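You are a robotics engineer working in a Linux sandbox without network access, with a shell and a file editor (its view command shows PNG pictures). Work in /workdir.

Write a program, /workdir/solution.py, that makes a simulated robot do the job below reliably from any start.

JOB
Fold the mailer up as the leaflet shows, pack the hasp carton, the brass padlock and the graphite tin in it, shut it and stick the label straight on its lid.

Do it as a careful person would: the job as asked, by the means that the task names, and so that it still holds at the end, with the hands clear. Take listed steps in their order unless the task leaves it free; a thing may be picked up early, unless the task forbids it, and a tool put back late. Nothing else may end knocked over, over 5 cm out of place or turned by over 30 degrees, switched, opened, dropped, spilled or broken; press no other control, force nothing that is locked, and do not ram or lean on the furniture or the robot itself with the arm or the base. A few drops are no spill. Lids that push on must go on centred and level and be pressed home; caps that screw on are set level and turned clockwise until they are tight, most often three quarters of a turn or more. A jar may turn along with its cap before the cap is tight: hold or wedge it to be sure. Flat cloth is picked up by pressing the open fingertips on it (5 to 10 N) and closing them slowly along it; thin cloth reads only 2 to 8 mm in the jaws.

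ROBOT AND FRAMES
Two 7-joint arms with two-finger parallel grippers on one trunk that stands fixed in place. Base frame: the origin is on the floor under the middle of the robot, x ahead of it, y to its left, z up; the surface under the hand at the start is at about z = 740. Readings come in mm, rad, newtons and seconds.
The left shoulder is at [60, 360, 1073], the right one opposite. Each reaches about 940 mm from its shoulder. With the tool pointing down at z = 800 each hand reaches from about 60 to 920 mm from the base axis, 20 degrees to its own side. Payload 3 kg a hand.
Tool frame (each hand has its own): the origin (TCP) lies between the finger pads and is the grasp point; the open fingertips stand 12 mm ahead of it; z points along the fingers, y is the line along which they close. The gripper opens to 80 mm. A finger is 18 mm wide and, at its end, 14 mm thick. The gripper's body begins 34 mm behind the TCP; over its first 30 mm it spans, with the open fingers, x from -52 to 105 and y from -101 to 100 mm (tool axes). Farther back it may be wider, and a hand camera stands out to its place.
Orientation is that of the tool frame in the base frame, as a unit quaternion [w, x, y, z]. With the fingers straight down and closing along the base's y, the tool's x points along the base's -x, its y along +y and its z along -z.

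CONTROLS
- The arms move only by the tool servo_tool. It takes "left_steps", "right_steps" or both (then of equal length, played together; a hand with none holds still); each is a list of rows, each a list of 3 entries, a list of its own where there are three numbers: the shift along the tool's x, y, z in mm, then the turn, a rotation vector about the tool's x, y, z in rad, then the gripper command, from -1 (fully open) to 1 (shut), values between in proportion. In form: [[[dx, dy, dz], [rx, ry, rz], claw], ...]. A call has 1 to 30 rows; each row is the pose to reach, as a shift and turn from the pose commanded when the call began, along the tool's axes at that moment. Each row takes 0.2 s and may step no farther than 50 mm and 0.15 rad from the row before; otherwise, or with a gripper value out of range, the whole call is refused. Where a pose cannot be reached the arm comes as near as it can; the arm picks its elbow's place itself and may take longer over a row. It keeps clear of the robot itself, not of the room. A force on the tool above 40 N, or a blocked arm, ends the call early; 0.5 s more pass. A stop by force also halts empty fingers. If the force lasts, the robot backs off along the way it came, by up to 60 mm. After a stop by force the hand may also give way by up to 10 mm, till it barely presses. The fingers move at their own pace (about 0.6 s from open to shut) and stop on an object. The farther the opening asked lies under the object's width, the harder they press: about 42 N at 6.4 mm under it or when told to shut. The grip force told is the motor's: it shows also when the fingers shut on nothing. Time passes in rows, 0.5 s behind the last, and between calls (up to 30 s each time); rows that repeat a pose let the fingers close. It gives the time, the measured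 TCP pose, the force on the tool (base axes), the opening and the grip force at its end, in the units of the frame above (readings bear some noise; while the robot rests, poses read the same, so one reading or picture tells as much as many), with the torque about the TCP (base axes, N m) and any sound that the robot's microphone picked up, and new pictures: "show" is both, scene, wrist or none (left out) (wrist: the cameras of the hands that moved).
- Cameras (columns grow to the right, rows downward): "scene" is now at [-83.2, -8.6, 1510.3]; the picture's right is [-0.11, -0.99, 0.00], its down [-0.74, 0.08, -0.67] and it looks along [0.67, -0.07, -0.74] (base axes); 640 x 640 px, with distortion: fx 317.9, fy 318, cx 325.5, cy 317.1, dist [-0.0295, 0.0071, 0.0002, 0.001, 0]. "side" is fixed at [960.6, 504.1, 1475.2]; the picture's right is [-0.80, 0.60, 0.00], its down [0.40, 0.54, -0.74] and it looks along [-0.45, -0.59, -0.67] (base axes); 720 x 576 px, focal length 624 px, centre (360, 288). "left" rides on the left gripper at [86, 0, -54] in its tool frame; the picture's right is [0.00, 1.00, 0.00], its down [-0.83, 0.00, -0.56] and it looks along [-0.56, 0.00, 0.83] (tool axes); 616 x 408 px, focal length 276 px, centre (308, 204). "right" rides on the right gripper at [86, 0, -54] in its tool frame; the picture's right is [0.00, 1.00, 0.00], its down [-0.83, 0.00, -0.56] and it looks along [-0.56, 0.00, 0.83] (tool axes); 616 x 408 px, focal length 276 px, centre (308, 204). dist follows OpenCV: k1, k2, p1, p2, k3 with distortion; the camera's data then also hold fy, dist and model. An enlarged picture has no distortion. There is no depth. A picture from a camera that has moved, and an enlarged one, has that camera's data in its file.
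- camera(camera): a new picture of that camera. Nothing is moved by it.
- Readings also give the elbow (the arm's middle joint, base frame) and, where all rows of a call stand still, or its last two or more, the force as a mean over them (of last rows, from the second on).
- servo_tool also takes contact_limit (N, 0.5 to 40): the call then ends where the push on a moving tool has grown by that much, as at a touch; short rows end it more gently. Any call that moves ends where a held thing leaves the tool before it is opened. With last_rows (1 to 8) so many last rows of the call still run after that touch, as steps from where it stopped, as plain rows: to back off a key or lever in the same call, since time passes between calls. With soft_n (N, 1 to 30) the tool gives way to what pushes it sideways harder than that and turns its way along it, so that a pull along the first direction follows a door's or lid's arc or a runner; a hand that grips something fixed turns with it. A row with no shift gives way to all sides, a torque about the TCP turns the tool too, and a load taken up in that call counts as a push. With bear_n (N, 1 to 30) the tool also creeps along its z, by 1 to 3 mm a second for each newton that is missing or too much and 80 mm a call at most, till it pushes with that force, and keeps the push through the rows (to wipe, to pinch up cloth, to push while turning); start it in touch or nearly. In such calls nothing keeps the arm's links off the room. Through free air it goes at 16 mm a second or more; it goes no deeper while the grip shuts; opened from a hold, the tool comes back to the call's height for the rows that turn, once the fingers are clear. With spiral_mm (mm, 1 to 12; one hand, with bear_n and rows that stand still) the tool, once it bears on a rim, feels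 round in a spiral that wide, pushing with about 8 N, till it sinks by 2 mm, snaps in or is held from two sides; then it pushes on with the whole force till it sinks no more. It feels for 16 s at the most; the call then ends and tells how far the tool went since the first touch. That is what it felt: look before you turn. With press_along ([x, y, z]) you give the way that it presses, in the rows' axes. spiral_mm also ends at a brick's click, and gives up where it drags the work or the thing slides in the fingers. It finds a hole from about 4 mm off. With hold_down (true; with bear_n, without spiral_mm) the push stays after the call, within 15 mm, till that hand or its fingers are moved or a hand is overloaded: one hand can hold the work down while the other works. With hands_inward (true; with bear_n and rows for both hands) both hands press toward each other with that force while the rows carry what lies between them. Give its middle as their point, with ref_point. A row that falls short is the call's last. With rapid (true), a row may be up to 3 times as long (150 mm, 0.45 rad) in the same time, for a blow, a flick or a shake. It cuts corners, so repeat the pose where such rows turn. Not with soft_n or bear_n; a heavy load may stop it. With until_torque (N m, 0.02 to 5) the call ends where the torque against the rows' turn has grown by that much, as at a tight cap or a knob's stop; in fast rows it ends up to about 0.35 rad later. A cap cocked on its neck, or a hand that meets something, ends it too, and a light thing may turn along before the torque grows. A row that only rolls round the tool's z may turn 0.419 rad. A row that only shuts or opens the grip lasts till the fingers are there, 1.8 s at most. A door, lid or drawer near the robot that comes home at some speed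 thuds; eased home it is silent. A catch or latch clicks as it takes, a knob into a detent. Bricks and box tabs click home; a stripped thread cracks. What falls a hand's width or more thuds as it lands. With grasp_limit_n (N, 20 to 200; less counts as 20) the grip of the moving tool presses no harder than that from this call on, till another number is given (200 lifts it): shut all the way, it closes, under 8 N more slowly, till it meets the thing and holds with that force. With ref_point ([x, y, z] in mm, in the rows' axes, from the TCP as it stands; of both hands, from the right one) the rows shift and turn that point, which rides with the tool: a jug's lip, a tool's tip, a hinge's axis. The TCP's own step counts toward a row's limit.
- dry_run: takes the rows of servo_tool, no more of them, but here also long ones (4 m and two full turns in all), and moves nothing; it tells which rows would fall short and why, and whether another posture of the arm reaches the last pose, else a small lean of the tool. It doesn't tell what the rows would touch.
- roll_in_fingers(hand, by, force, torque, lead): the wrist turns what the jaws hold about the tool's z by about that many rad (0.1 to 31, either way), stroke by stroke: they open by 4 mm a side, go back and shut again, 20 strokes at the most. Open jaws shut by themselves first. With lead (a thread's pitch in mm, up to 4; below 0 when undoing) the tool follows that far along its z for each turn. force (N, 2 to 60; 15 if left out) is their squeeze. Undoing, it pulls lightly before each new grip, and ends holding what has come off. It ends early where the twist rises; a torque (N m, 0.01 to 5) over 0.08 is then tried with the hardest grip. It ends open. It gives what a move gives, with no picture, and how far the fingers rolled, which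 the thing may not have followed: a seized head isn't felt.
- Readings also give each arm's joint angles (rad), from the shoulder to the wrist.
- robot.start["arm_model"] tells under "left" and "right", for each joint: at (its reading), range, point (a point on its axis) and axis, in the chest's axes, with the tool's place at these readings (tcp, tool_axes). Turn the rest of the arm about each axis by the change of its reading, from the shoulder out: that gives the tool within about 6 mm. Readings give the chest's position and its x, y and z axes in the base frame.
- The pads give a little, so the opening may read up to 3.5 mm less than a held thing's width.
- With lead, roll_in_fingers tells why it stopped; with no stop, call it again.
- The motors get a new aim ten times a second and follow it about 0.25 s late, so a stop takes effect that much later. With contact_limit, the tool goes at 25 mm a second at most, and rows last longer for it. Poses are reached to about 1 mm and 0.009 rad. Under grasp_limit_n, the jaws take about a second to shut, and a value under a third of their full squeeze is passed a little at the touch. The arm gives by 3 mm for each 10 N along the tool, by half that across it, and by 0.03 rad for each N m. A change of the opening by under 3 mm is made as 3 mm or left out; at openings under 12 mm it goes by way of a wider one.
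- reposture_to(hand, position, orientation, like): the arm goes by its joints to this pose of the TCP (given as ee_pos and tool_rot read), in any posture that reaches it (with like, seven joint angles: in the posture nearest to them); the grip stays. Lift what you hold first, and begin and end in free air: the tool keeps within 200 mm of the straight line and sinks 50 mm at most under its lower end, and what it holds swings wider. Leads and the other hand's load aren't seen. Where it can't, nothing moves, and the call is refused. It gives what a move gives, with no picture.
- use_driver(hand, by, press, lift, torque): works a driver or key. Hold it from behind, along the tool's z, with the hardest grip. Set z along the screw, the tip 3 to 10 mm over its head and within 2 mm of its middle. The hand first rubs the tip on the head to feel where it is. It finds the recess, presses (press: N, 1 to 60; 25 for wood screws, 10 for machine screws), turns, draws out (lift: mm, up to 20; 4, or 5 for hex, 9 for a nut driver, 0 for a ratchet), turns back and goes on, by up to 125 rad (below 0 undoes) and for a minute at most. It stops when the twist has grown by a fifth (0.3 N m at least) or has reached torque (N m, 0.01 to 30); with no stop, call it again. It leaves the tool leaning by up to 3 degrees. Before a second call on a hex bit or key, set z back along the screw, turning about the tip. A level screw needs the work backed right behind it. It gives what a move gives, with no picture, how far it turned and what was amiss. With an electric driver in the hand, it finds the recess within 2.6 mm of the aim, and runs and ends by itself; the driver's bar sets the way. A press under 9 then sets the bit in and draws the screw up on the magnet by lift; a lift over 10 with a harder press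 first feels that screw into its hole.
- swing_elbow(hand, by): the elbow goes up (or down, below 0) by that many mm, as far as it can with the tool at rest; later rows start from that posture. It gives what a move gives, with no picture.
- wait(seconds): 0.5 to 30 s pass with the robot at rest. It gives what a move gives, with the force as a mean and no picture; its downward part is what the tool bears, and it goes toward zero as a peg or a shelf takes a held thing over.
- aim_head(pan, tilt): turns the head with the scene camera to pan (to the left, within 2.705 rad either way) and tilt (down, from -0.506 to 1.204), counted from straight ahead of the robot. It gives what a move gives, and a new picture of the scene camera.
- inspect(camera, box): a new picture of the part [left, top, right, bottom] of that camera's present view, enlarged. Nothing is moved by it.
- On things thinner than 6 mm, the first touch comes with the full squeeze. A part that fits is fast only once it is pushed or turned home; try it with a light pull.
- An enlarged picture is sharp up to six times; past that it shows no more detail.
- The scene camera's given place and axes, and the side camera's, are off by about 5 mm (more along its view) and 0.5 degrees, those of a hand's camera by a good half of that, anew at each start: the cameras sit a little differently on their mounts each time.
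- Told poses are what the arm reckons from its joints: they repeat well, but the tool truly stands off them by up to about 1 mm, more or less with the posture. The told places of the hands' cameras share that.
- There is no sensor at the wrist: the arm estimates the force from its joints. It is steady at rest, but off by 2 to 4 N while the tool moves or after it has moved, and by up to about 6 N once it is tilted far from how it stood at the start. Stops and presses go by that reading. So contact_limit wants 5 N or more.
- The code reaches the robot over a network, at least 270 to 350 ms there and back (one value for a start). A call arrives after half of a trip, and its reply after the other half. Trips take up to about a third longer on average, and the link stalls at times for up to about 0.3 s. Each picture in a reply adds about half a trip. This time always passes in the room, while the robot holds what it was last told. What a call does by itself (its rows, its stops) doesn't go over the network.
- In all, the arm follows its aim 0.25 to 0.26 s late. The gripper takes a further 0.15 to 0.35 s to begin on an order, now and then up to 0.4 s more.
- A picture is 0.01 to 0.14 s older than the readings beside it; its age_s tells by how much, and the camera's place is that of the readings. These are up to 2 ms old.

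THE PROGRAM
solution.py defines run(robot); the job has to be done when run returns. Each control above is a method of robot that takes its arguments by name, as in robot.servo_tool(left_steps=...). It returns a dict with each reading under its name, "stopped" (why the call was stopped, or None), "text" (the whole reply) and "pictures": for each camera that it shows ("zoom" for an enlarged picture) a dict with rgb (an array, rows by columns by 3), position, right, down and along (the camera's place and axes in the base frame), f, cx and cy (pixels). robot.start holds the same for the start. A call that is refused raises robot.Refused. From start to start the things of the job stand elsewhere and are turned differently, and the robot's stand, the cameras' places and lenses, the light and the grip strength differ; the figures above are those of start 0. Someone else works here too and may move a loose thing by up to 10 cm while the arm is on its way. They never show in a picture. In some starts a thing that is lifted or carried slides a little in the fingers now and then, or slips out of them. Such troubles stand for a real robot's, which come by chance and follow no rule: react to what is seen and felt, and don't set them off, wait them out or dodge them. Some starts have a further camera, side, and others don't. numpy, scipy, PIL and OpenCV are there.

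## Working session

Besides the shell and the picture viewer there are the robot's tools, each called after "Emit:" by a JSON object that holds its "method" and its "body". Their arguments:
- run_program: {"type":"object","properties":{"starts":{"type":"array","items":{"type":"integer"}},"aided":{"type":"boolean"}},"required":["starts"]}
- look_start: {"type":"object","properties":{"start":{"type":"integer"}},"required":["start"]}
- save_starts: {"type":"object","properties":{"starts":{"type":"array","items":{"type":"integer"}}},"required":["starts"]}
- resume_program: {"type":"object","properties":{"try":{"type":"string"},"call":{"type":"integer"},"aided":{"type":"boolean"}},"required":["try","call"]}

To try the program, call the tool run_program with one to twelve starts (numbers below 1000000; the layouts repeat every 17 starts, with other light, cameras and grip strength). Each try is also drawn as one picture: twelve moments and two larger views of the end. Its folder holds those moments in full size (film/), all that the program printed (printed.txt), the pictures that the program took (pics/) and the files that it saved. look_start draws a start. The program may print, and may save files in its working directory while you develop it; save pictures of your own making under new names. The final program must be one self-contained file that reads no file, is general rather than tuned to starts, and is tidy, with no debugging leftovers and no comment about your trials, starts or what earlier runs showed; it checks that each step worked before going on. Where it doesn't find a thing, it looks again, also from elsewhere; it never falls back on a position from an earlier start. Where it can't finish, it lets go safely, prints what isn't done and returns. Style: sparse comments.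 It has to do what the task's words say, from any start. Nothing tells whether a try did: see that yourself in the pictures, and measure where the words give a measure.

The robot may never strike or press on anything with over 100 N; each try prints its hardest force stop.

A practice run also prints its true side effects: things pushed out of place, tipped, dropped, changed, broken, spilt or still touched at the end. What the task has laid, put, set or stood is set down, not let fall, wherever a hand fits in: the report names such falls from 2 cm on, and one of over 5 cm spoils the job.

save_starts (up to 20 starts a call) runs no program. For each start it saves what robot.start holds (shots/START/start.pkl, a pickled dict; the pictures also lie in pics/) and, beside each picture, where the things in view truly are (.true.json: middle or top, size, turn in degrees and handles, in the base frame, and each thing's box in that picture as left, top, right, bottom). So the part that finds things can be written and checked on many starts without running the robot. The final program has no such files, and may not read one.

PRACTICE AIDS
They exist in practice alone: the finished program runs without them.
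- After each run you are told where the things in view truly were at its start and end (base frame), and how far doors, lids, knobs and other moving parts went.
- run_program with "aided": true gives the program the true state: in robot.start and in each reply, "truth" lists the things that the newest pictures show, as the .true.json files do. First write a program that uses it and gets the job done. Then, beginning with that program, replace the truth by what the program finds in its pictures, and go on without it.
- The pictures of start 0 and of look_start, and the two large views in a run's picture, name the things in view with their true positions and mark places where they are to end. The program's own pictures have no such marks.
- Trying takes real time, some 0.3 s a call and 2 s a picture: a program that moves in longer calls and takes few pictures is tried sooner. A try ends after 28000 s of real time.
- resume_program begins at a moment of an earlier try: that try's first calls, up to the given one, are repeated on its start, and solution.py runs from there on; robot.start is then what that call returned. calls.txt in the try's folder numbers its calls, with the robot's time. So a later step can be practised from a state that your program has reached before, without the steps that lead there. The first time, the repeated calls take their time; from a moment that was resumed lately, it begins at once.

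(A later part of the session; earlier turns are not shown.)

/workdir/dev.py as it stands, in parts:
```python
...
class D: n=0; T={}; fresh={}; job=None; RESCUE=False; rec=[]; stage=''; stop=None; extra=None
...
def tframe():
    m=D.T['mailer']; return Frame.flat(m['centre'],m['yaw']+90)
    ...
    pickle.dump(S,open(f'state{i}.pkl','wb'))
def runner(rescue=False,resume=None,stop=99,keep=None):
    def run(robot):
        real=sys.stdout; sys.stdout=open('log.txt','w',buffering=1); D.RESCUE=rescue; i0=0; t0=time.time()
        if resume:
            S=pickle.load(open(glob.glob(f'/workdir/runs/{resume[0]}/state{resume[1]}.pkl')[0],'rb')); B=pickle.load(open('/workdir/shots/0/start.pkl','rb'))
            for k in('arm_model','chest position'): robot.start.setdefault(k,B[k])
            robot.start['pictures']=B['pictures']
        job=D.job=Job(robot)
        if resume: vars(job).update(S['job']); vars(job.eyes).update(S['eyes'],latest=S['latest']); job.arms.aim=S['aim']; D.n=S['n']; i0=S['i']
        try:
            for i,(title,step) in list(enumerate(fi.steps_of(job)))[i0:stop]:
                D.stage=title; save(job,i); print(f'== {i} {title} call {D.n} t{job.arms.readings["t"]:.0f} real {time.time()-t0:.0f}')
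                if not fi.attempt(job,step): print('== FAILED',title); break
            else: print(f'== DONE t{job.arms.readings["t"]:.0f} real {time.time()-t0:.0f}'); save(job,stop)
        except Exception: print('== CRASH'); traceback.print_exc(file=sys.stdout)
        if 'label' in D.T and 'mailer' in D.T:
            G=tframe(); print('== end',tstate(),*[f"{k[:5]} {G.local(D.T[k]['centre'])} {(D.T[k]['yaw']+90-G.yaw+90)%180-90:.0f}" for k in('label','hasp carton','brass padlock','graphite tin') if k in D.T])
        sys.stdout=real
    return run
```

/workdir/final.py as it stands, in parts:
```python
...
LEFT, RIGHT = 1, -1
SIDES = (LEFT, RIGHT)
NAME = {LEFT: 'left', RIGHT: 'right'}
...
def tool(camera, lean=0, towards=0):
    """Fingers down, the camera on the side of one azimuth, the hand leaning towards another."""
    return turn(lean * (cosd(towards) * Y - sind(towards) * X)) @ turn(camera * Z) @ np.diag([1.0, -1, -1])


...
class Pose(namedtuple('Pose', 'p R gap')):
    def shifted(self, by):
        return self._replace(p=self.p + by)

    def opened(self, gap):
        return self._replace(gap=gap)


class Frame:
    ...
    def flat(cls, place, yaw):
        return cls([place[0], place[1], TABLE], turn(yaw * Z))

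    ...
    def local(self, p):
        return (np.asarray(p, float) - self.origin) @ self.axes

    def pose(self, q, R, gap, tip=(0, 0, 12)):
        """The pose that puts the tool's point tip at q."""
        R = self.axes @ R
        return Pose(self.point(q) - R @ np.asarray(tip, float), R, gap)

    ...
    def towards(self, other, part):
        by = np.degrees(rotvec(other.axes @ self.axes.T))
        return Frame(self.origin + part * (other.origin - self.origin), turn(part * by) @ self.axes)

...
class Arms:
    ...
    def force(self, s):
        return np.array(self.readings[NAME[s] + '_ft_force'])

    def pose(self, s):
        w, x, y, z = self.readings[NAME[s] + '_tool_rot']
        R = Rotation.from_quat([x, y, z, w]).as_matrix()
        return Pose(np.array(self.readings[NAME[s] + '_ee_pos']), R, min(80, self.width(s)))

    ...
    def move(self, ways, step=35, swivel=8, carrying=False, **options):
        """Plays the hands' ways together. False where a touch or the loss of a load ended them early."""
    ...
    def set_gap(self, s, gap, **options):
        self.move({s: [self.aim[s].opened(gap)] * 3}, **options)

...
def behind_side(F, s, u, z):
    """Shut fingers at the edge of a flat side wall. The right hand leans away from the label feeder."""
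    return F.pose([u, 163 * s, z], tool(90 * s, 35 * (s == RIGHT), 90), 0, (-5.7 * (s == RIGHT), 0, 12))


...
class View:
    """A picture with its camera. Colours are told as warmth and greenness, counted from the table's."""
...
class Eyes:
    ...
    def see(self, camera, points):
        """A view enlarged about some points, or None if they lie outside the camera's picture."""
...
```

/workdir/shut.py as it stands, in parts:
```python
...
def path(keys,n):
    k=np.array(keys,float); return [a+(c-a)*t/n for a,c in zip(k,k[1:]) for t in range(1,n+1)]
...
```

```bash
cd /workdir && ls runs/063_start0/pics | grep png | head -40 | tr '\n' ' '; ls runs/063_start0; sed -n '30,37p' runs/063_start0/calls.txt; head -30 runs/063_start0/log.txt | cut -c1-220
```

```text
000_left.png 000_right.png 000_scene.png 000_side.png 001_scene.png 009_zoom.png 012_zoom.png 013_zoom.png 014_zoom.png 017_zoom.png 018_zoom.png 020_zoom.png 021_zoom.png 030_zoom.png 032_zoom.png 037_zoom.png 038_zoom.png 039_zoom.png 053_zoom.png 054_zoom.png 056_zoom.png 064_zoom.png 065_zoom.png 066_zoom.png 073_zoom.png 074_zoom.png 075_zoom.png 090_zoom.png 091_zoom.png 092_zoom.png 109_zoom.png 110_zoom.png 111_zoom.png 114_zoom.png 116_zoom.png 117_zoom.png 122_zoom.png 123_zoom.png 124_zoom.png 128_zoom.png calls.txt
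film
film.png
fits.pkl
log.txt
pics
printed.txt
solution.py
state0.pkl
state1.pkl
state2.pkl
state3.pkl
state4.pkl
state5.pkl
state6.pkl
30 48.0 s inspect
31 48.5 s inspect
32 49.0 s inspect
33 51.1 s servo_tool
34 52.7 s servo_tool
35 55.3 s servo_tool
36 56.9 s servo_tool
37 58.7 s servo_tool
== 0 find the flat mailer call 0 t0 real 0
  .[2] t3 serv ready:801<park:806 F 3 1 w 80.1 80.1 
  .[3] t6 repo swing:239<ready:803 F 1 1 w 80.1 80.1 
  .[4] t8 serv withdraw:815<clear_hands:821 F 1 2 w 80.1 80.1 | [459.0, -24.0, 741.0] 19 0 
  .[5] t11 serv ready:801<park:806 F 3 2 w 80.1 80.1 
  .[6] t15 repo swing:239<ready:803 F 2 2 w 80.1 80.1 
  fit[7] survey:770 len 983 share 0.95 moved 3 0.1s err [ 9.2 -4.   0.5] -0.0 
  .[8] t17 serv ready:801<park:806 F 1 2 w 80.1 80.1 
  .[9] t18 serv ready:801<park:806 F 1 2 w 80.1 80.1 
  .[13] t22 serv survey:774 F 2 2 w 80.1 80.1 | [459.0, -24.0, 741.0] 19 0 
  .[16] t25 serv survey:774 F 2 1 w 80.1 80.1 | [459.0, -24.0, 741.0] 19 0 
  .[19] t28 serv withdraw:815<clear_hands:821 F 2 2 w 80.1 80.1 | [459.0, -24.0, 741.0] 19 0 
  .[20] t30 serv ready:801<park:806 F 2 2 w 80.1 80.1 
  .[21] t33 repo swing:239<ready:803 F 2 1 w 80.1 80.1 
  .[22] t35 serv withdraw:815<clear_hands:821 F 1 1 w 80.1 80.1 | [459.0, -24.0, 741.0] 19 0 
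  .[23] t36 serv ready:801<park:806 F 2 2 w 80.1 80.1 
  .[24] t40 repo swing:239<ready:803 F 2 3 w 80.1 80.1 
  fit[25] survey:779 len 8814 share 0.96 moved 11 0.5s err [-0.2  0.5  0.5] 0.1 
  mounts {'scene': [-2.55, 1.47, -7.47, -0.38, 0.15, -0.09], 'left': [0.87, -0.81, 0.73, -0.17, 0.36, -0.09], 'right': [-0.27, 1.39, 3.41, 0.02, -0.14, 0.2]}
== 1 fold the front wall call 26 t40 real 36
  .[27] t43 repo swing:239<ready:803 F 1 3 w 80.1 80.1 
  .[28] t45 repo swing:239<ready:803 F 0 3 w 80.1 80.1 
  .[29] t48 serv approach:830<push_to_edge:900 F 2 2 w 0.0 0.0 | [459.0, -24.0, 741.0] 19 0 
  fit[32] look:738<approach:831<push_to_edge:900 len 2628 share 0.94 moved 0 0.2s err [-0.2  0.2  0.5] 0.1 
  .[33] t51 serv push_to_edge:902<fold_front:912 F 1 3 w 0.0 0.0 | [459.0, -24.0, 741.0] 19 0 
  .[34] t53 serv push_to_edge:903<fold_front:912 F 1 11 w 0.0 0.0 | [459.0, -24.0, 741.0] 19 0 
  ![35] t55 serv push_to_edge:904<fold_front:912 F 3 5 w 9.9 0.0 stopped in row 9 (left hand): the force on the tool passed its limit at 40 N (the readings | [438.0, -34.0, 742.0] 12 0 
stopped in row 9 (left hand): the force on the tool passed its limit at 40 N (the readings are from after the stop); the commanded pose is now the measured one
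  .[36] t57 serv withdraw:813<clear_hands:821 F 2 3 w 29.9 0.0 | [434.0, -35.0, 742.0] 14 0 
  .[37] t59 serv withdraw:815<clear_hands:821 F 2 3 w 29.9 0.0 | [434.0, -35.0, 742.0] 14 0 
```

```bash
cd /workdir && ./mont 3 500 'runs/063_start0/pics/03[7-9]_zoom.png' 'runs/063_start0/pics/05[346]_zoom.png'
```

```text
(no output)
```

View /workdir/tmp/a.png

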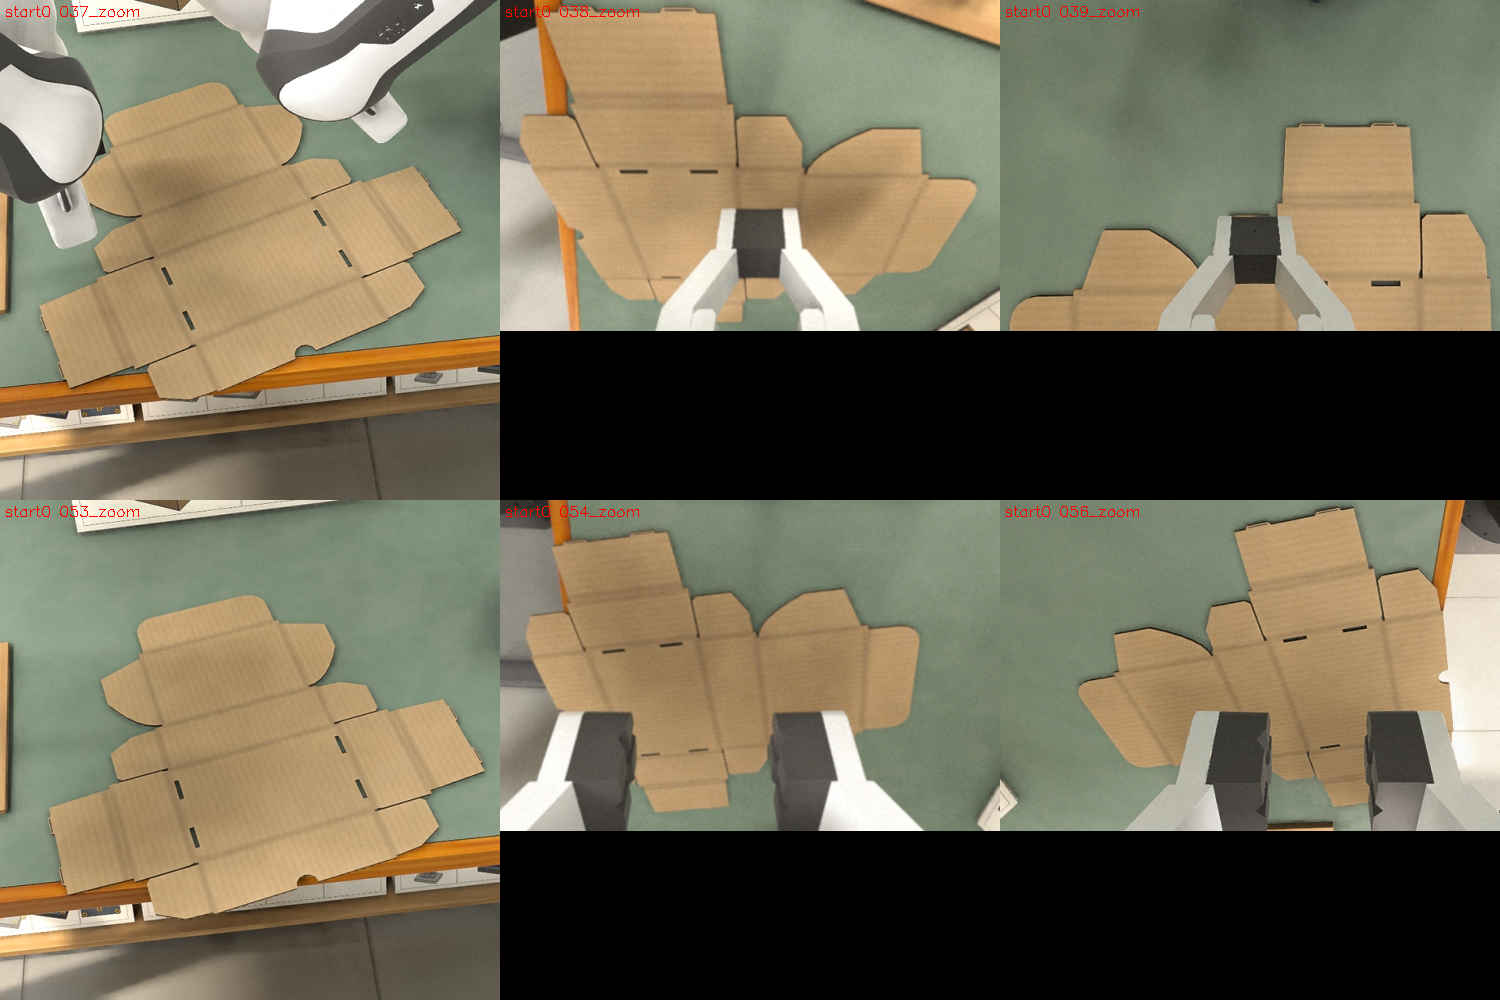

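```bash
cd /workdir && for d in 063_start0 063_start7 063_start13; do echo $d; grep -B1 -A1 'withdraw:813<let_go' runs/$d/log.txt | grep -v '^--' | sed -E 's/\.0\b//g; s/  +/ /g; s/ serv / /' | cut -c1-110 | awk '{print}' | paste - - - | sed -E 's/[a-z_]+:[0-9]+<?//g; s/ [A-Z]+=[-0-9]*//g; s/\t/ >/g; s/  +/ /g' | cut -c1-220; done
```

```text
063_start0
 .[114] t211 F 1 5 w 59.8 2.9 | [492, -72, 743] 0 1 > .[115] t213 F 1 1 w 59.8 22.9 | [492, -72, 741] 0 0 > .[116] t215 F 1 1 w 59.8 22.9 | [492, -72, 741] 0 0
 .[152] t280 F 2 4 w 80.1 2.9 | [498, -73, 742] -1 0 > .[153] t282 F 2 1 w 80.1 22.9 | [497, -72, 741] 0 0 > .[154] t284 F 1 0 w 80.1 22.9 | [497, -72, 741] 0 0
 .[201] t373 F 1 1 w 2.6 19.5 | [494, -72, 742] 0 0 > .[202] t375 F 2 1 w 22.6 19.5 | [503, -72, 742] 0 1 > .[203] t377 F 2 1 w 22.6 19.5 | [440, -70, 788] 10 56
063_start7
 .[92] t170 F 1 4 w 60.2 2.9 | [461, -101, 743] 0 1 > .[93] t172 F 1 3 w 60.2 22.8 | [461, -101, 741] 0 0 > .[94] t174 F 1 4 w 60.2 22.8 | [461, -101, 741] 0 0
 .[130] t239 F 1 1 w 79.9 2.9 | [465, -101, 742] 0 0 > .[131] t241 F 0 1 w 79.9 22.8 | [465, -101, 741] 0 0 > .[132] t243 F 1 3 w 79.9 22.8 | [465, -101, 741] 0 0
 .[179] t330 F 3 3 w 2.9 19.9 | [463, -100, 742] 0 0 > .[180] t332 F 1 3 w 22.8 19.9 | [463, -101, 741] 0 0 > .[181] t334 F 3 4 w 22.8 19.9 | [463, -101, 741] 0 0 
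 .[232] t425 F 1 2 w 49.7 2.9 | [463, -101, 742] 0 0 > .[233] t427 F 1 3 w 49.7 22.8 | [464, -114, 741] 5 0 > .[234] t429 F 1 2 w 49.7 22.8 | [464, -116, 741] 6 0 
063_start13
 .[93] t174 F 4 2 w 59.7 3 | [496, -6, 744] -1 2 > .[94] t176 F 4 2 w 59.7 22.8 | [496, -6, 741] -1 0 > .[95] t178 F 3 2 w 59.7 22.8 | [496, -6, 741] -1 0
 .[131] t242 F 2 2 w 79.8 3 | [496, -5, 742] 0 0 > .[132] t244 F 2 1 w 79.8 22.8 | [497, -5, 741] 0 0 > .[133] t245 F 2 1 w 79.8 22.8 | [497, -5, 741] 0 0
 .[169] t311 F 2 2 w 79.5 3 | [495, -5, 742] 0 0 > .[170] t313 F 2 1 w 79.5 22.8 | [495, -5, 741] 0 0 > .[171] t315 F 3 1 w 79.5 22.8 | [495, -5, 741] 0 0
 .[207] t379 F 3 2 w 80.1 3 | [494, -5, 742] 0 0 > .[208] t380 F 3 2 w 80.1 22.8 | [494, -5, 741] 0 0 > .[209] t382 F 3 2 w 80.1 22.8 | [494, -5, 741] 0 0
 .[256] t470 F 1 1 w 3 20.1 | [494, -4, 742] 0 0 RF > .[257] t472 F 1 1 w 22.8 20.1 | [494, -4, 741] 0 0 RF > .[258] t473 F 1 1 w 22.8 20.1 | [494, -4, 741] 0 0 RF
 .[352] t648 repo F 3 3 w 39.9 3 > .[353] t649 F 3 3 w 39.9 22.8 | [493, -6, 741] 0 0 RB > .[354] t651 F 2 1 w 39.9 22.8 | [493, -6, 741] 0 0 RBE
```

```bash
cd /workdir && ls runs/063_start0/film; python3 - <<'E'
import re
print(open('/workdir/runs/063_start0/printed.txt').read()[-1500:])
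E
ls runs/063_start0/pics | grep png | awk -F_ '$1>205 && $1<250' | tr '\n' ' '
```

```text
00_0s.png
01_22s.png
02_48s.png
03_70s.png
04_91s.png
05_116s.png
06_153s.png
07_192s.png
08_240s.png
09_305s.png
10_385s.png
11_468s.png

206_zoom.png 207_zoom.png 208_zoom.png 213_zoom.png 214_zoom.png 215_zoom.png 222_zoom.png 223_zoom.png 224_zoom.png 226_zoom.png 227_zoom.png 228_zoom.png 237_zoom.png 238_zoom.png 239_zoom.png 248_zoom.png 249_zoom.png 
```

```bash
cd /workdir && ./lv 063_start0 156 186 170 | grep -v ' wait \| fit'; grep -n -i 'finger\|pad' model.py | head -20
```

```text
 .[158] t294 approach:830<hold:855 F 2 2 w 49.9 22.9 | [497, -72, 741] 0 0 FW=80 BW=74 L=-18 LFE=86 LBE=84
 .[162] t297 hold:856<fold_ears:967 F 1 2 w 49.9 22.9 | [497, -72, 741] 0 0 FW=80 BW=74 L=-18 LFE=86 LBE=84
 .[163] t299 hold:857<fold_ears:967 F 2 3 w 2.6 22.9 | [497, -72, 742] 0 0 FW=79 BW=74 L=-18 LFE=86 LBE=84
 .[164] t301 hold:860<fold_ears:967 F 1 2 w 2.6 22.9 | [494, -72, 742] 0 0 FW=90 BW=73 L=-18 LFE=86 LBE=84
 .[169] t307 tip:870<fold_ears:976 F 2 1 w 2.6 22.9 | [494, -59, 800] 0 26 FW=86 BW=73 L=-18 LFE=85 LBE=84 LOW=13 LWT=6 LIW=6
 .[173] t314 fold_ears:977 F 1 2 w 2.6 0 | [494, -59, 800] 0 26 FW=87 BW=74 LFE=85 LBE=84 LOW=12 LWT=6 RBE=145 RWT=8
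 .[175] t322 fold_ears:979 F 2 1 w 2.6 79.6 | [494, -59, 799] 0 26 FW=86 BW=72 LFE=85 LBE=84 LOW=13 LWT=7 LIW=6 RWT=8
 .[179] t327 fold_ears:983 F 2 2 w 2.6 79.6 | [493, -59, 800] 0 26 FW=87 LFE=85 LBE=84 LOW=12 LWT=7 RFE=145 RBE=83 RWT=8
 .[181] t335 fold_ears:985 F 1 2 w 2.6 79.6 | [494, -59, 800] 0 26 FW=87 LFE=85 LBE=84 LOW=12 LWT=7 LIW=6 RFE=85 RWT=8
== 5 crease the right wall call 186 t343 real 629
```

```bash
cd /workdir && python3 - <<'E'
s=open('dev.py').read()
s=s.replace("def runner(rescue=False,resume=None,stop=99,keep=None):","def runner(rescue=False,resume=None,stop=99,fn=None,n=None):")
s=s.replace("""        try:
            for i,(title,step)""","""        if n is not None: D.n=n; job.arms.aim={s:job.arms.pose(s) for s in SIDES}
        for t in robot.start.get('truth') or []: D.T[t['name']]=t; D.fresh[t['name']]=D.n
        try:
            if fn: fn(job)
            for i,(title,step)""")
s+='''
def snap(job,name,cam,pts,half=None):
    """saves an enlarged picture about a point"""
    import cv2
    if half: pts=np.asarray(pts)+half*np.array([(x,y,z) for x in(-1,1) for y in(-1,1) for z in(-1,1)])
    _v=fi.View.__init__
    def v(self,c,p,e): cv2.imwrite(name+'.png',p['rgb'][...,::-1])
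    fi.View.__init__=v
    try: job.eyes.see(cam,pts)
    finally: fi.View.__init__=_v
'''
open('dev.py','w').write(s)
E
cat > solution.py <<'E'
import sys; sys.path.insert(0,'/workdir')
import dev
from dev import *
def fn(job):
    A=job.arms; F=tframe(); goal=Frame.flat((414,-33),0)
    print(F.origin,F.yaw,job.box.origin,job.box.yaw,job.edge)
    F=job.box
    for s in SIDES: A.aim[s]=A.aim[s].opened(0); print(F.local(A.aim[s].p),A.readings[NAME[s]+'_joint angles'])
    for k in np.arange(9)/8:
        A.move({s:[behind_side(F.towards(goal,k),s,66.8,0.3)] for s in SIDES},step=12)
        print(k,A.force(LEFT),A.pose(LEFT).p-A.aim[LEFT].p,A.readings['left_joint angles'],A.readings['left_elbow'])
run=dev.runner(resume=('063_start0',1),stop=0,fn=fn,n=34)
E
echo ok
```

```text
ok
```

Emit:
{"method": "resume_program", "body": {"try": "063_start0", "call": 34, "aided": true}}

```text
start 0: the program ran to its end; ended at 57 s after 3 calls; force stops 1, the hardest at 40 N; side effects: none; picture: runs/064_start0/film.png
truly, at the start (base frame, mm): mailer middle [459.0, -24.0, 741.0], turned -71.0 degrees; hasp carton middle [544.0, 293.0, 757.0], turned -84.0 degrees; mailer inside top [462.0, -23.0, 743.0], turned -71.0 degrees; brass padlock middle [475.0, 290.0, 757.0], turned -3.0 degrees; graphite tin middle [616.0, 297.0, 757.0], turned -87.0 degrees; label middle [560.0, -371.0, 816.0], turned -105.0 degrees; mailer right back ear middle [576.0, -105.0, 741.0], turned to 0.0 degrees (shut 90.0, open 0.0); mailer right lid wing middle [653.0, -66.0, 741.0], turned to 0.0 degrees (shut 90.0, open 0.0); order board middle [544.0, 293.0, 744.0], turned -87.0 degrees; mailer right wall top middle [509.0, -170.0, 741.0], turned to 0.0 degrees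 (shut 90.0, open 0.0); mailer right outer wall middle [499.0, -140.0, 741.0], turned to -0.0 degrees (shut 90.0, open 0.0); mailer right inner wall middle [519.0, -200.0, 741.0], turned to 0.0 degrees (shut 90.0, open 0.0); mailer back wall middle [540.0, 4.0, 741.0], turned to -0.0 degrees (shut 90.0, open 0.0); mailer lid middle [619.0, 31.0, 741.0], turned to -0.0 degrees (shut 90.0, open 0.0); mailer right front ear middle [416.0, -160.0, 741.0], turned to -0.0 degrees (shut 90.0, open 0.0); mailer tuck flap middle [695.0, 57.0, 741.0], turned to -0.0 degrees (shut 90.0, open 0.0)
truly, at the end (base frame, mm): mailer middle [447.0, -26.0, 742.0], turned -73.0 degrees; hasp carton middle [544.0, 293.0, 757.0], turned -84.0 degrees; mailer inside top [451.0, -25.0, 743.0], turned -73.0 degrees; brass padlock middle [475.0, 290.0, 757.0], turned -3.0 degrees; graphite tin middle [616.0, 297.0, 757.0], turned -87.0 degrees; label middle [560.0, -371.0, 816.0], turned -105.0 degrees; mailer left back ear middle [494.0, 108.0, 742.0], turned to 0.0 degrees (shut 90.0, open 0.0); mailer right back ear middle [561.0, -111.0, 742.0], turned to 0.0 degrees (shut 90.0, open 0.0); mailer right wall top middle [492.0, -174.0, 742.0], turned to 0.0 degrees (shut 90.0, open 0.0); mailer left wall top middle [402.0, 122.0, 741.0], turned to 0.0 degrees (shut 90.0, open 0.0); mailer right inner wall middle [501.0, -205.0, 742.0], turned to 0.0 degrees (shut 90.0, open 0.0); mailer left inner wall middle [393.0, 153.0, 742.0], turned to 0.0 degrees (shut 90.0, open 0.0); mailer right outer wall middle [483.0, -143.0, 742.0], turned to -0.0 degrees (shut 90.0, open 0.0); mailer left outer wall middle [411.0, 91.0, 742.0], turned to -0.0 degrees (shut 90.0, open 0.0); mailer left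 lid wing middle [580.0, 122.0, 742.0], turned to 0.0 degrees (shut 90.0, open 0.0); mailer right lid wing middle [640.0, -75.0, 742.0], turned to 0.0 degrees (shut 90.0, open 0.0)
truly, parts that move: mailer right back ear turns from 90 (shut) to 0 (open) degrees: 0 at the start, 0 to 0 on the way, 0 at the end; mailer right lid wing turns from 90 (shut) to 0 (open) degrees: 0 at the start, 0 to 0 on the way, 0 at the end; mailer right wall top turns from 90 (shut) to 0 (open) degrees: 0 at the start, 0 to 0 on the way, 0 at the end; mailer right outer wall turns from 90 (shut) to 0 (open) degrees: -0 at the start, -0 to -0 on the way, -0 at the end; mailer right inner wall turns from 90 (shut) to 0 (open) degrees: 0 at the start, 0 to 0 on the way, 0 at the end; mailer back wall turns from 90 (shut) to 0 (open) degrees: -0 at the start, -0 to -0 on the way, -0 at the end; mailer lid turns from 90 (shut) to 0 (open) degrees: -0 at the start, -0 to -0 on the way, -0 at the end; mailer right front ear turns from 90 (shut) to 0 (open) degrees: -0 at the start, -0 to -0 on the way, -0 at the end
```

```bash
cd /workdir && cat runs/064_start0/log.txt | cut -c1-220
```

```text
[459. -24. 740.] 19.0 [458.6 -23.6 740. ] 19.080385267832902 336.5
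[ 78.4 163.3  12.4] [0.297, 0.475, 0.112, 2.454, -0.239, 0.22, -0.607]
[  77.9 -162.2   15.4] [0.127, 0.747, 0.412, 1.937, -1.138, 1.021, -0.559]
  ![35] t54 serv  F 5 16 w 0.0 0.0 | [458.0, -24.0, 742.0] 19 0 
0.0 [2.8 3.1 1.8] [-0.3  0.4  0.2] [0.318, 0.463, 0.106, 2.482, -0.244, 0.204, -0.585] [261.0, 284.0, 1318.9]
  ![36] t55 serv  F 5 12 w 0.0 0.0 | [454.0, -24.0, 741.0] 17 0 
0.125 [-0.3  2.2  4.1] [-0.7 -0.3  0.1] [0.307, 0.468, 0.119, 2.471, -0.258, 0.213, -0.62] [263.1, 285.9, 1317.9]
  ![37] t56 serv  F 3 2 w 9.9 0.0 stopped in row 2 (left hand): the force on the tool passed its limit at 40 N (the readings | [447.0, -26.0, 742.0] 17 0 
== CRASH
Traceback (most recent call last):
  File "/workdir/dev.py", line 76, in run
    if fn: fn(job)
           ~~^^^^^
  File "solution.py", line 10, in fn
    A.move({s:[behind_side(F.towards(goal,k),s,66.8,0.3)] for s in SIDES},step=12)
    ~~~~~~^^^^^^^^^^^^^^^^^^^^^^^^^^^^^^^^^^^^^^^^^^^^^^^^^^^^^^^^^^^^^^^^^^^^^^^^
  File "/workdir/final.py", line 230, in move
    raise Trouble(stopped)
final.Trouble: stopped in row 2 (left hand): the force on the tool passed its limit at 40 N (the readings are from after the stop); the commanded pose is now the measured one
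== end [447.0, -26.0, 742.0] 17 0  label [   7.2 -363.    76. ] -32 hasp  [186.  276.7  17. ] -11 brass [119.2 294.   17. ] 70 graph [256.1 259.5  17. ] -14
```

```bash
cd /workdir && cat > solution.py <<'E'
import sys; sys.path.insert(0,'/workdir')
import dev
from dev import *
def fn(job):
    A=job.arms; goal=Frame.flat((414,-33),0)
    F=job.box
    for s in SIDES: A.aim[s]=A.aim[s].opened(0)
    for k in np.arange(17)/16:
        try: A.move({s:[behind_side(F.towards(goal,k),s,66.8,1.5)]*3 for s in SIDES},step=12)
        except Trouble as t: print(A.readings['text']); break
        print(k,A.force(LEFT),A.force(RIGHT),A.pose(LEFT).p,A.readings['left_joint angles'])
run=dev.runner(resume=('063_start0',1),stop=0,fn=fn,n=34)
E
echo ok
```

```text
ok
```

Emit:
{"method": "resume_program", "body": {"try": "063_start0", "call": 34, "aided": true}}

```text
start 0: the program ran to its end; ended at 77 s after 17 calls; force stops 0; side effects: none; picture: runs/065_start0/film.png
truly, at the start (base frame, mm): mailer middle [459.0, -24.0, 741.0], turned -71.0 degrees; hasp carton middle [544.0, 293.0, 757.0], turned -84.0 degrees; mailer inside top [462.0, -23.0, 743.0], turned -71.0 degrees; brass padlock middle [475.0, 290.0, 757.0], turned -3.0 degrees; graphite tin middle [616.0, 297.0, 757.0], turned -87.0 degrees; label middle [560.0, -371.0, 816.0], turned -105.0 degrees; mailer right back ear middle [576.0, -105.0, 741.0], turned to 0.0 degrees (shut 90.0, open 0.0); mailer right lid wing middle [653.0, -66.0, 741.0], turned to 0.0 degrees (shut 90.0, open 0.0); order board middle [544.0, 293.0, 744.0], turned -87.0 degrees; mailer right wall top middle [509.0, -170.0, 741.0], turned to 0.0 degrees (shut 90.0, open 0.0); mailer right outer wall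 middle [499.0, -140.0, 741.0], turned to -0.0 degrees (shut 90.0, open 0.0); mailer right inner wall middle [519.0, -200.0, 741.0], turned to 0.0 degrees (shut 90.0, open 0.0); mailer back wall middle [540.0, 4.0, 741.0], turned to -0.0 degrees (shut 90.0, open 0.0); mailer lid middle [619.0, 31.0, 741.0], turned to -0.0 degrees (shut 90.0, open 0.0); mailer right front ear middle [416.0, -160.0, 741.0], turned to -0.0 degrees (shut 90.0, open 0.0); mailer tuck flap middle [695.0, 57.0, 741.0], turned to -0.0 degrees (shut 90.0, open 0.0)
truly, at the end (base frame, mm): mailer middle [414.0, -31.0, 742.0], turned -89.0 degrees; hasp carton middle [544.0, 293.0, 757.0], turned -84.0 degrees; mailer inside top [418.0, -31.0, 743.0], turned -89.0 degrees; brass padlock middle [475.0, 290.0, 757.0], turned -3.0 degrees; graphite tin middle [616.0, 297.0, 757.0], turned -87.0 degrees; label middle [560.0, -371.0, 816.0], turned -105.0 degrees; mailer left back ear middle [497.0, 85.0, 742.0], turned to 0.0 degrees (shut 90.0, open 0.0); mailer right back ear middle [500.0, -145.0, 742.0], turned to 0.0 degrees (shut 90.0, open 0.0); mailer right wall top middle [416.0, -186.0, 741.0], turned to 0.0 degrees (shut 90.0, open 0.0); mailer left wall top middle [412.0, 124.0, 742.0], turned to 0.0 degrees (shut 90.0, open 0.0); mailer right inner wall middle [416.0, -218.0, 742.0], turned to 0.0 degrees (shut 90.0, open 0.0); mailer left inner wall middle [412.0, 156.0, 742.0], turned to 0.0 degrees (shut 90.0, open 0.0); mailer right outer wall middle [415.0, -154.0, 742.0], turned to -0.0 degrees (shut 90.0, open 0.0); mailer left outer wall middle [413.0, 91.0, 742.0], turned to -0.0 degrees (shut 90.0, open 0.0); mailer left lid wing middle [583.0, 74.0, 742.0], turned to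 0.0 degrees (shut 90.0, open 0.0); mailer right lid wing middle [586.0, -133.0, 742.0], turned to 0.0 degrees (shut 90.0, open 0.0)
truly, parts that move: mailer right back ear turns from 90 (shut) to 0 (open) degrees: 0 at the start, 0 to 0 on the way, 0 at the end; mailer right lid wing turns from 90 (shut) to 0 (open) degrees: 0 at the start, 0 to 0 on the way, 0 at the end; mailer right wall top turns from 90 (shut) to 0 (open) degrees: 0 at the start, 0 to 0 on the way, 0 at the end; mailer right outer wall turns from 90 (shut) to 0 (open) degrees: -0 at the start, -0 to -0 on the way, -0 at the end; mailer right inner wall turns from 90 (shut) to 0 (open) degrees: 0 at the start, 0 to 0 on the way, 0 at the end; mailer back wall turns from 90 (shut) to 0 (open) degrees: -0 at the start, -0 to -0 on the way, -0 at the end; mailer lid turns from 90 (shut) to 0 (open) degrees: -0 at the start, -0 to -0 on the way, -0 at the end; mailer right front ear turns from 90 (shut) to 0 (open) degrees: -0 at the start, -0 to -0 on the way, -0 at the end
```

```bash
cd /workdir && cat runs/065_start0/log.txt | cut -c1-200 | paste - - | sed -E 's/\.0\b//g; s/  +/ /g' | cut -c1-220
```

```text
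 .[35] t54 serv F 1 11 w 0 0 | [458, -25, 742] 19 0 	0 [ 0.3 1.2 -0.6] [6.1 1. 9. ] [468.5 152.2 752.5] [0.318, 0.464, 0.108, 2.48, -0.243, 0.206, -0.586]
 .[36] t56 serv F 1 10 w 0 0 | [457, -24, 742] 19 0 	0.0625 [0.3 1.1 0. ] [5.2 2.3 8.5] [469.6 151.4 752.5] [0.311, 0.466, 0.113, 2.475, -0.25, 0.209, -0.604]
 .[37] t57 serv F 1 9 w 0 0 | [454, -24, 742] 17 0 	0.125 [-0.2 0.3 1. ] [3.9 3.7 7.2] [470.3 150.3 752.8] [0.309, 0.468, 0.117, 2.471, -0.255, 0.213, -0.616]
 .[38] t58 serv F 0 10 w 0 0 | [450, -24, 742] 16 0 	0.1875 [ 0.4 -0.2 0.2] [2.5 4.4 8.2] [470. 149.1 752.8] [0.305, 0.468, 0.12, 2.47, -0.264, 0.213, -0.632]
 .[39] t60 serv F 1 9 w 0 0 | [448, -24, 742] 15 0 	0.25 [ 0.7 0.3 -0.4] [3.9 2.8 8. ] [471.4 148. 752.8] [0.302, 0.471, 0.124, 2.464, -0.269, 0.216, -0.644]
 .[40] t61 serv F 2 9 w 0 0 | [445, -24, 742] 14 0 	0.3125 [0.8 1.6 0. ] [2.6 1.2 8.1] [472.1 147.2 752.9] [0.297, 0.473, 0.129, 2.461, -0.276, 0.218, -0.661]
 .[41] t63 serv F 2 9 w 0 0 | [442, -25, 742] 13 0 	0.375 [ 1.2 1.1 -0.9] [3.5 1.7 7.6] [473. 146.2 752.6] [0.291, 0.475, 0.134, 2.456, -0.283, 0.222, -0.679]
 .[42] t64 serv F 2 10 w 0 0 | [439, -25, 742] 11 0 	0.4375 [ 0.8 1.5 -0.1] [4.3 3.2 7.9] [473.9 145.1 752.8] [0.29, 0.476, 0.138, 2.452, -0.288, 0.225, -0.691]
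 .[43] t66 serv F 2 10 w 0 0 | [436, -26, 742] 10 0 	0.5 [ 1. 1.2 -0.5] [4.9 1.5 8.3] [474.8 143.7 752.7] [0.284, 0.48, 0.143, 2.447, -0.295, 0.227, -0.709]
 .[44] t67 serv F 1 10 w 0 0 | [434, -26, 742] 9 0 	0.5625 [-0.1 1. 0. ] [3.7 2. 9.5] [475.7 142.5 752.7] [0.283, 0.482, 0.147, 2.442, -0.3, 0.23, -0.721]
 .[45] t69 serv F 2 10 w 0 0 | [431, -28, 742] 8 0 	0.625 [0.4 1.9 0.1] [5.3 2.8 7.8] [476.1 140.6 753.1] [0.279, 0.483, 0.152, 2.438, -0.307, 0.234, -0.737]
 .[46] t70 serv F 2 10 w 0 0 | [428, -28, 742] 7 0 	0.6875 [-0.5 1.2 -1.1] [5.3 1.6 8. ] [476.9 138.5 753. ] [0.278, 0.487, 0.155, 2.433, -0.312, 0.237, -0.747]
 .[47] t72 serv F 2 11 w 0 0 | [425, -28, 742] 5 0 	0.75 [1. 1. 0.5] [3.3 1.7 9.9] [477.8 137.4 752.9] [0.272, 0.489, 0.161, 2.428, -0.318, 0.239, -0.766]
 .[48] t73 serv F 2 11 w 0 0 | [423, -29, 742] 4 0 	0.8125 [ 1.1 1.3 -0.4] [4.6 2.5 9.3] [478.4 135.4 752.8] [0.272, 0.492, 0.164, 2.423, -0.323, 0.243, -0.777]
 .[49] t74 serv F 2 12 w 0 0 | [420, -30, 742] 3 0 	0.875 [0.1 2. 0.1] [ 3.9 2.9 10.5] [478.6 133.9 752.9] [0.269, 0.494, 0.168, 2.419, -0.33, 0.246, -0.791]
 .[50] t76 serv F 2 11 w 0 0 | [417, -30, 742] 2 0 	0.9375 [ 1.3 1.5 -0.4] [3.8 1.2 9.8] [479.3 132.2 752.7] [0.265, 0.496, 0.173, 2.414, -0.335, 0.248, -0.806]
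 .[51] t77 serv F 1 11 w 0 0 | [414, -31, 742] 1 0 	1 [0.4 1.3 0.3] [ 2.1 1.5 10.7] [480.1 130.2 752.7] [0.265, 0.499, 0.178, 2.409, -0.34, 0.251, -0.819]
== DONE t77 real 41	== end [414, -31, 742] 1 0 label [ 140. -342.5 76. ] -16 hasp [135.6 321.7 17. ] 5 brass [ 66.6 319.9 17. ] 86 graph [207.7 324.4 17. ] 2
```

```bash
cd /workdir
cat > solution.py <<'E'
import sys; sys.path.insert(0,'/workdir')
import dev
from dev import *
def fn(job):
    A=job.arms; F=job.box; job.holder=None
    A.aim[LEFT]=A.aim[LEFT].opened(0)
    A.set_gap(LEFT,22.6)
    P=A.pose(LEFT).p
    snap(job,'s1','scene',P,50); snap(job,'l1','left',P,40)
    A.move({RIGHT:[F.pose([-30,-120,150],tool(-90,20,-90),80)]}); snap(job,'r1','right',P,40)
    A.set_gap(LEFT,40); snap(job,'r2','right',P,40)
    A.move({LEFT:[A.aim[LEFT].shifted(8*Z)]}); snap(job,'r3','right',P,40)
    A.move({LEFT:[A.aim[LEFT].shifted(8*Z)]}); snap(job,'r4','right',P,40)
run=dev.runner(resume=('063_start0',6),stop=0,fn=fn,n=201)
E
```

```text
(no output)
```

Emit:
{"method": "resume_program", "body": {"try": "063_start0", "call": 201, "aided": true}}

```text
start 0: the program ran to its end; ended at 382 s after 11 calls; force stops 1, the hardest at 40 N; side effects: none; picture: runs/066_start0/film.png
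truly, at the start (base frame, mm): mailer middle [459.0, -24.0, 741.0], turned -71.0 degrees; hasp carton middle [544.0, 293.0, 757.0], turned -84.0 degrees; mailer inside top [462.0, -23.0, 743.0], turned -71.0 degrees; brass padlock middle [475.0, 290.0, 757.0], turned -3.0 degrees; graphite tin middle [616.0, 297.0, 757.0], turned -87.0 degrees; label middle [560.0, -371.0, 816.0], turned -105.0 degrees; mailer right back ear middle [576.0, -105.0, 741.0], turned to 0.0 degrees (shut 90.0, open 0.0); mailer right lid wing middle [653.0, -66.0, 741.0], turned to 0.0 degrees (shut 90.0, open 0.0); order board middle [544.0, 293.0, 744.0], turned -87.0 degrees; mailer right wall top middle [509.0, -170.0, 741.0], turned to 0.0 degrees (shut 90.0, open 0.0); mailer right outer wall middle [499.0, -140.0, 741.0], turned to -0.0 degrees (shut 90.0, open 0.0); mailer right inner wall middle [519.0, -200.0, 741.0], turned to 0.0 degrees (shut 90.0, open 0.0); mailer back wall middle [540.0, 4.0, 741.0], turned to -0.0 degrees (shut 90.0, open 0.0); mailer lid middle [619.0, 31.0, 741.0], turned to -0.0 degrees (shut 90.0, open 0.0); mailer right front ear middle [416.0, -160.0, 741.0], turned to -0.0 degrees (shut 90.0, open 0.0); mailer tuck flap middle [695.0, 57.0, 741.0], turned to -0.0 degrees (shut 90.0, open 0.0)
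truly, at the end (base frame, mm): mailer middle [500.0, -69.0, 741.0], turned -90.0 degrees; hasp carton middle [544.0, 293.0, 757.0], turned -84.0 degrees; mailer inside top [504.0, -69.0, 743.0], turned -90.0 degrees; brass padlock middle [475.0, 290.0, 757.0], turned -3.0 degrees; graphite tin middle [616.0, 297.0, 757.0], turned -87.0 degrees; label middle [560.0, -371.0, 816.0], turned -105.0 degrees; mailer left front ear middle [463.0, 23.0, 773.0], turned to 85.8 degrees (shut 90.0, open 0.0); mailer front wall middle [438.0, -69.0, 770.0], turned to 79.6 degrees (shut 90.0, open 0.0); mailer right inner wall middle [500.0, -226.0, 809.0], turned to 1.3 degrees (shut 90.0, open 0.0); mailer left outer wall middle [500.0, 54.0, 742.0], turned to 0.7 degrees (shut 90.0, open 0.0); mailer left back ear middle [541.0, 23.0, 775.0], turned to 86.2 degrees (shut 90.0, open 0.0); mailer right wall top middle [500.0, -206.0, 785.0], turned to 5.2 degrees (shut 90.0, open 0.0); mailer left wall top middle [500.0, 86.0, 742.0], turned to 1.2 degrees (shut 90.0, open 0.0); mailer right front ear middle [463.0, -161.0, 773.0], turned to 83.9 degrees (shut 90.0, open 0.0); mailer right outer wall middle [500.0, -183.0, 762.0], turned to 44.4 degrees (shut 90.0, open 0.0); mailer left inner wall middle [500.0, 118.0, 744.0], turned to 1.3 degrees (shut 90.0, open 0.0)
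truly, parts that move: mailer right back ear turns from 90 (shut) to 0 (open) degrees: 0 at the start, -1 to 143.8 on the way, 88.4 at the end; mailer right lid wing turns from 90 (shut) to 0 (open) degrees: 0 at the start, 0 to 0.8 on the way, 0.8 at the end; mailer right wall top turns from 90 (shut) to 0 (open) degrees: 0 at the start, 0 to 15.9 on the way, 5.2 at the end; mailer right outer wall turns from 90 (shut) to 0 (open) degrees: -0 at the start, -0 to 86.9 on the way, 44.4 at the end; mailer right inner wall turns from 90 (shut) to 0 (open) degrees: 0 at the start, 0 to 7 on the way, 1.3 at the end; mailer back wall turns from 90 (shut) to 0 (open) degrees: -0 at the start, -0.2 to 138.8 on the way, 72.4 at the end; mailer lid turns from 90 (shut) to 0 (open) degrees: -0 at the start, -38.1 to 0.1 on the way, -18.5 at the end; mailer right front ear turns from 90 (shut) to 0 (open) degrees: -0 at the start, -2.9 to 144.9 on the way, 83.9 at the end
```

```bash
cd /workdir; cat runs/066_start0/log.txt | cut -c1-200 ; ./mont 3 500 's1.png' 'l1.png' 'r?.png'
```

```text
  .[202] t372 serv  F 1 2 w 22.6 19.5 | [500.0, -69.0, 741.0] 0 0 FW=80 BW=72 L=-18 LFE=86 LBE=86 RFE=84
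  .[205] t375 serv  F 2 2 w 22.6 79.8 | [500.0, -69.0, 741.0] 0 0 FW=80 LFE=86 LBE=86 RFE=84 ROW=44 RWT=5
  .[207] t378 serv  F 2 1 w 40.6 79.8 | [500.0, -69.0, 741.0] 0 0 FW=80 LFE=86 LBE=86 RFE=84 ROW=44 RWT=5
  .[209] t379 serv  F 1 1 w 40.6 79.8 | [500.0, -69.0, 741.0] 0 0 FW=80 LFE=86 LBE=86 RFE=84 ROW=44 RWT=5
  .[211] t381 serv  F 2 1 w 40.6 79.8 | [500.0, -69.0, 741.0] 0 0 FW=80 LFE=86 LBE=86 RFE=84 ROW=44 RWT=5
== DONE t381 real 12
== end [500.0, -69.0, 741.0] 0 0 FW=80 LFE=86 LBE=86 RFE=84 ROW=44 RWT=5 label [  60. -302.   76.] -15 hasp  [ 44. 362.  17.] 6 brass [-25. 359.  17.] 87 graph [116. 366.  17.] 3
```

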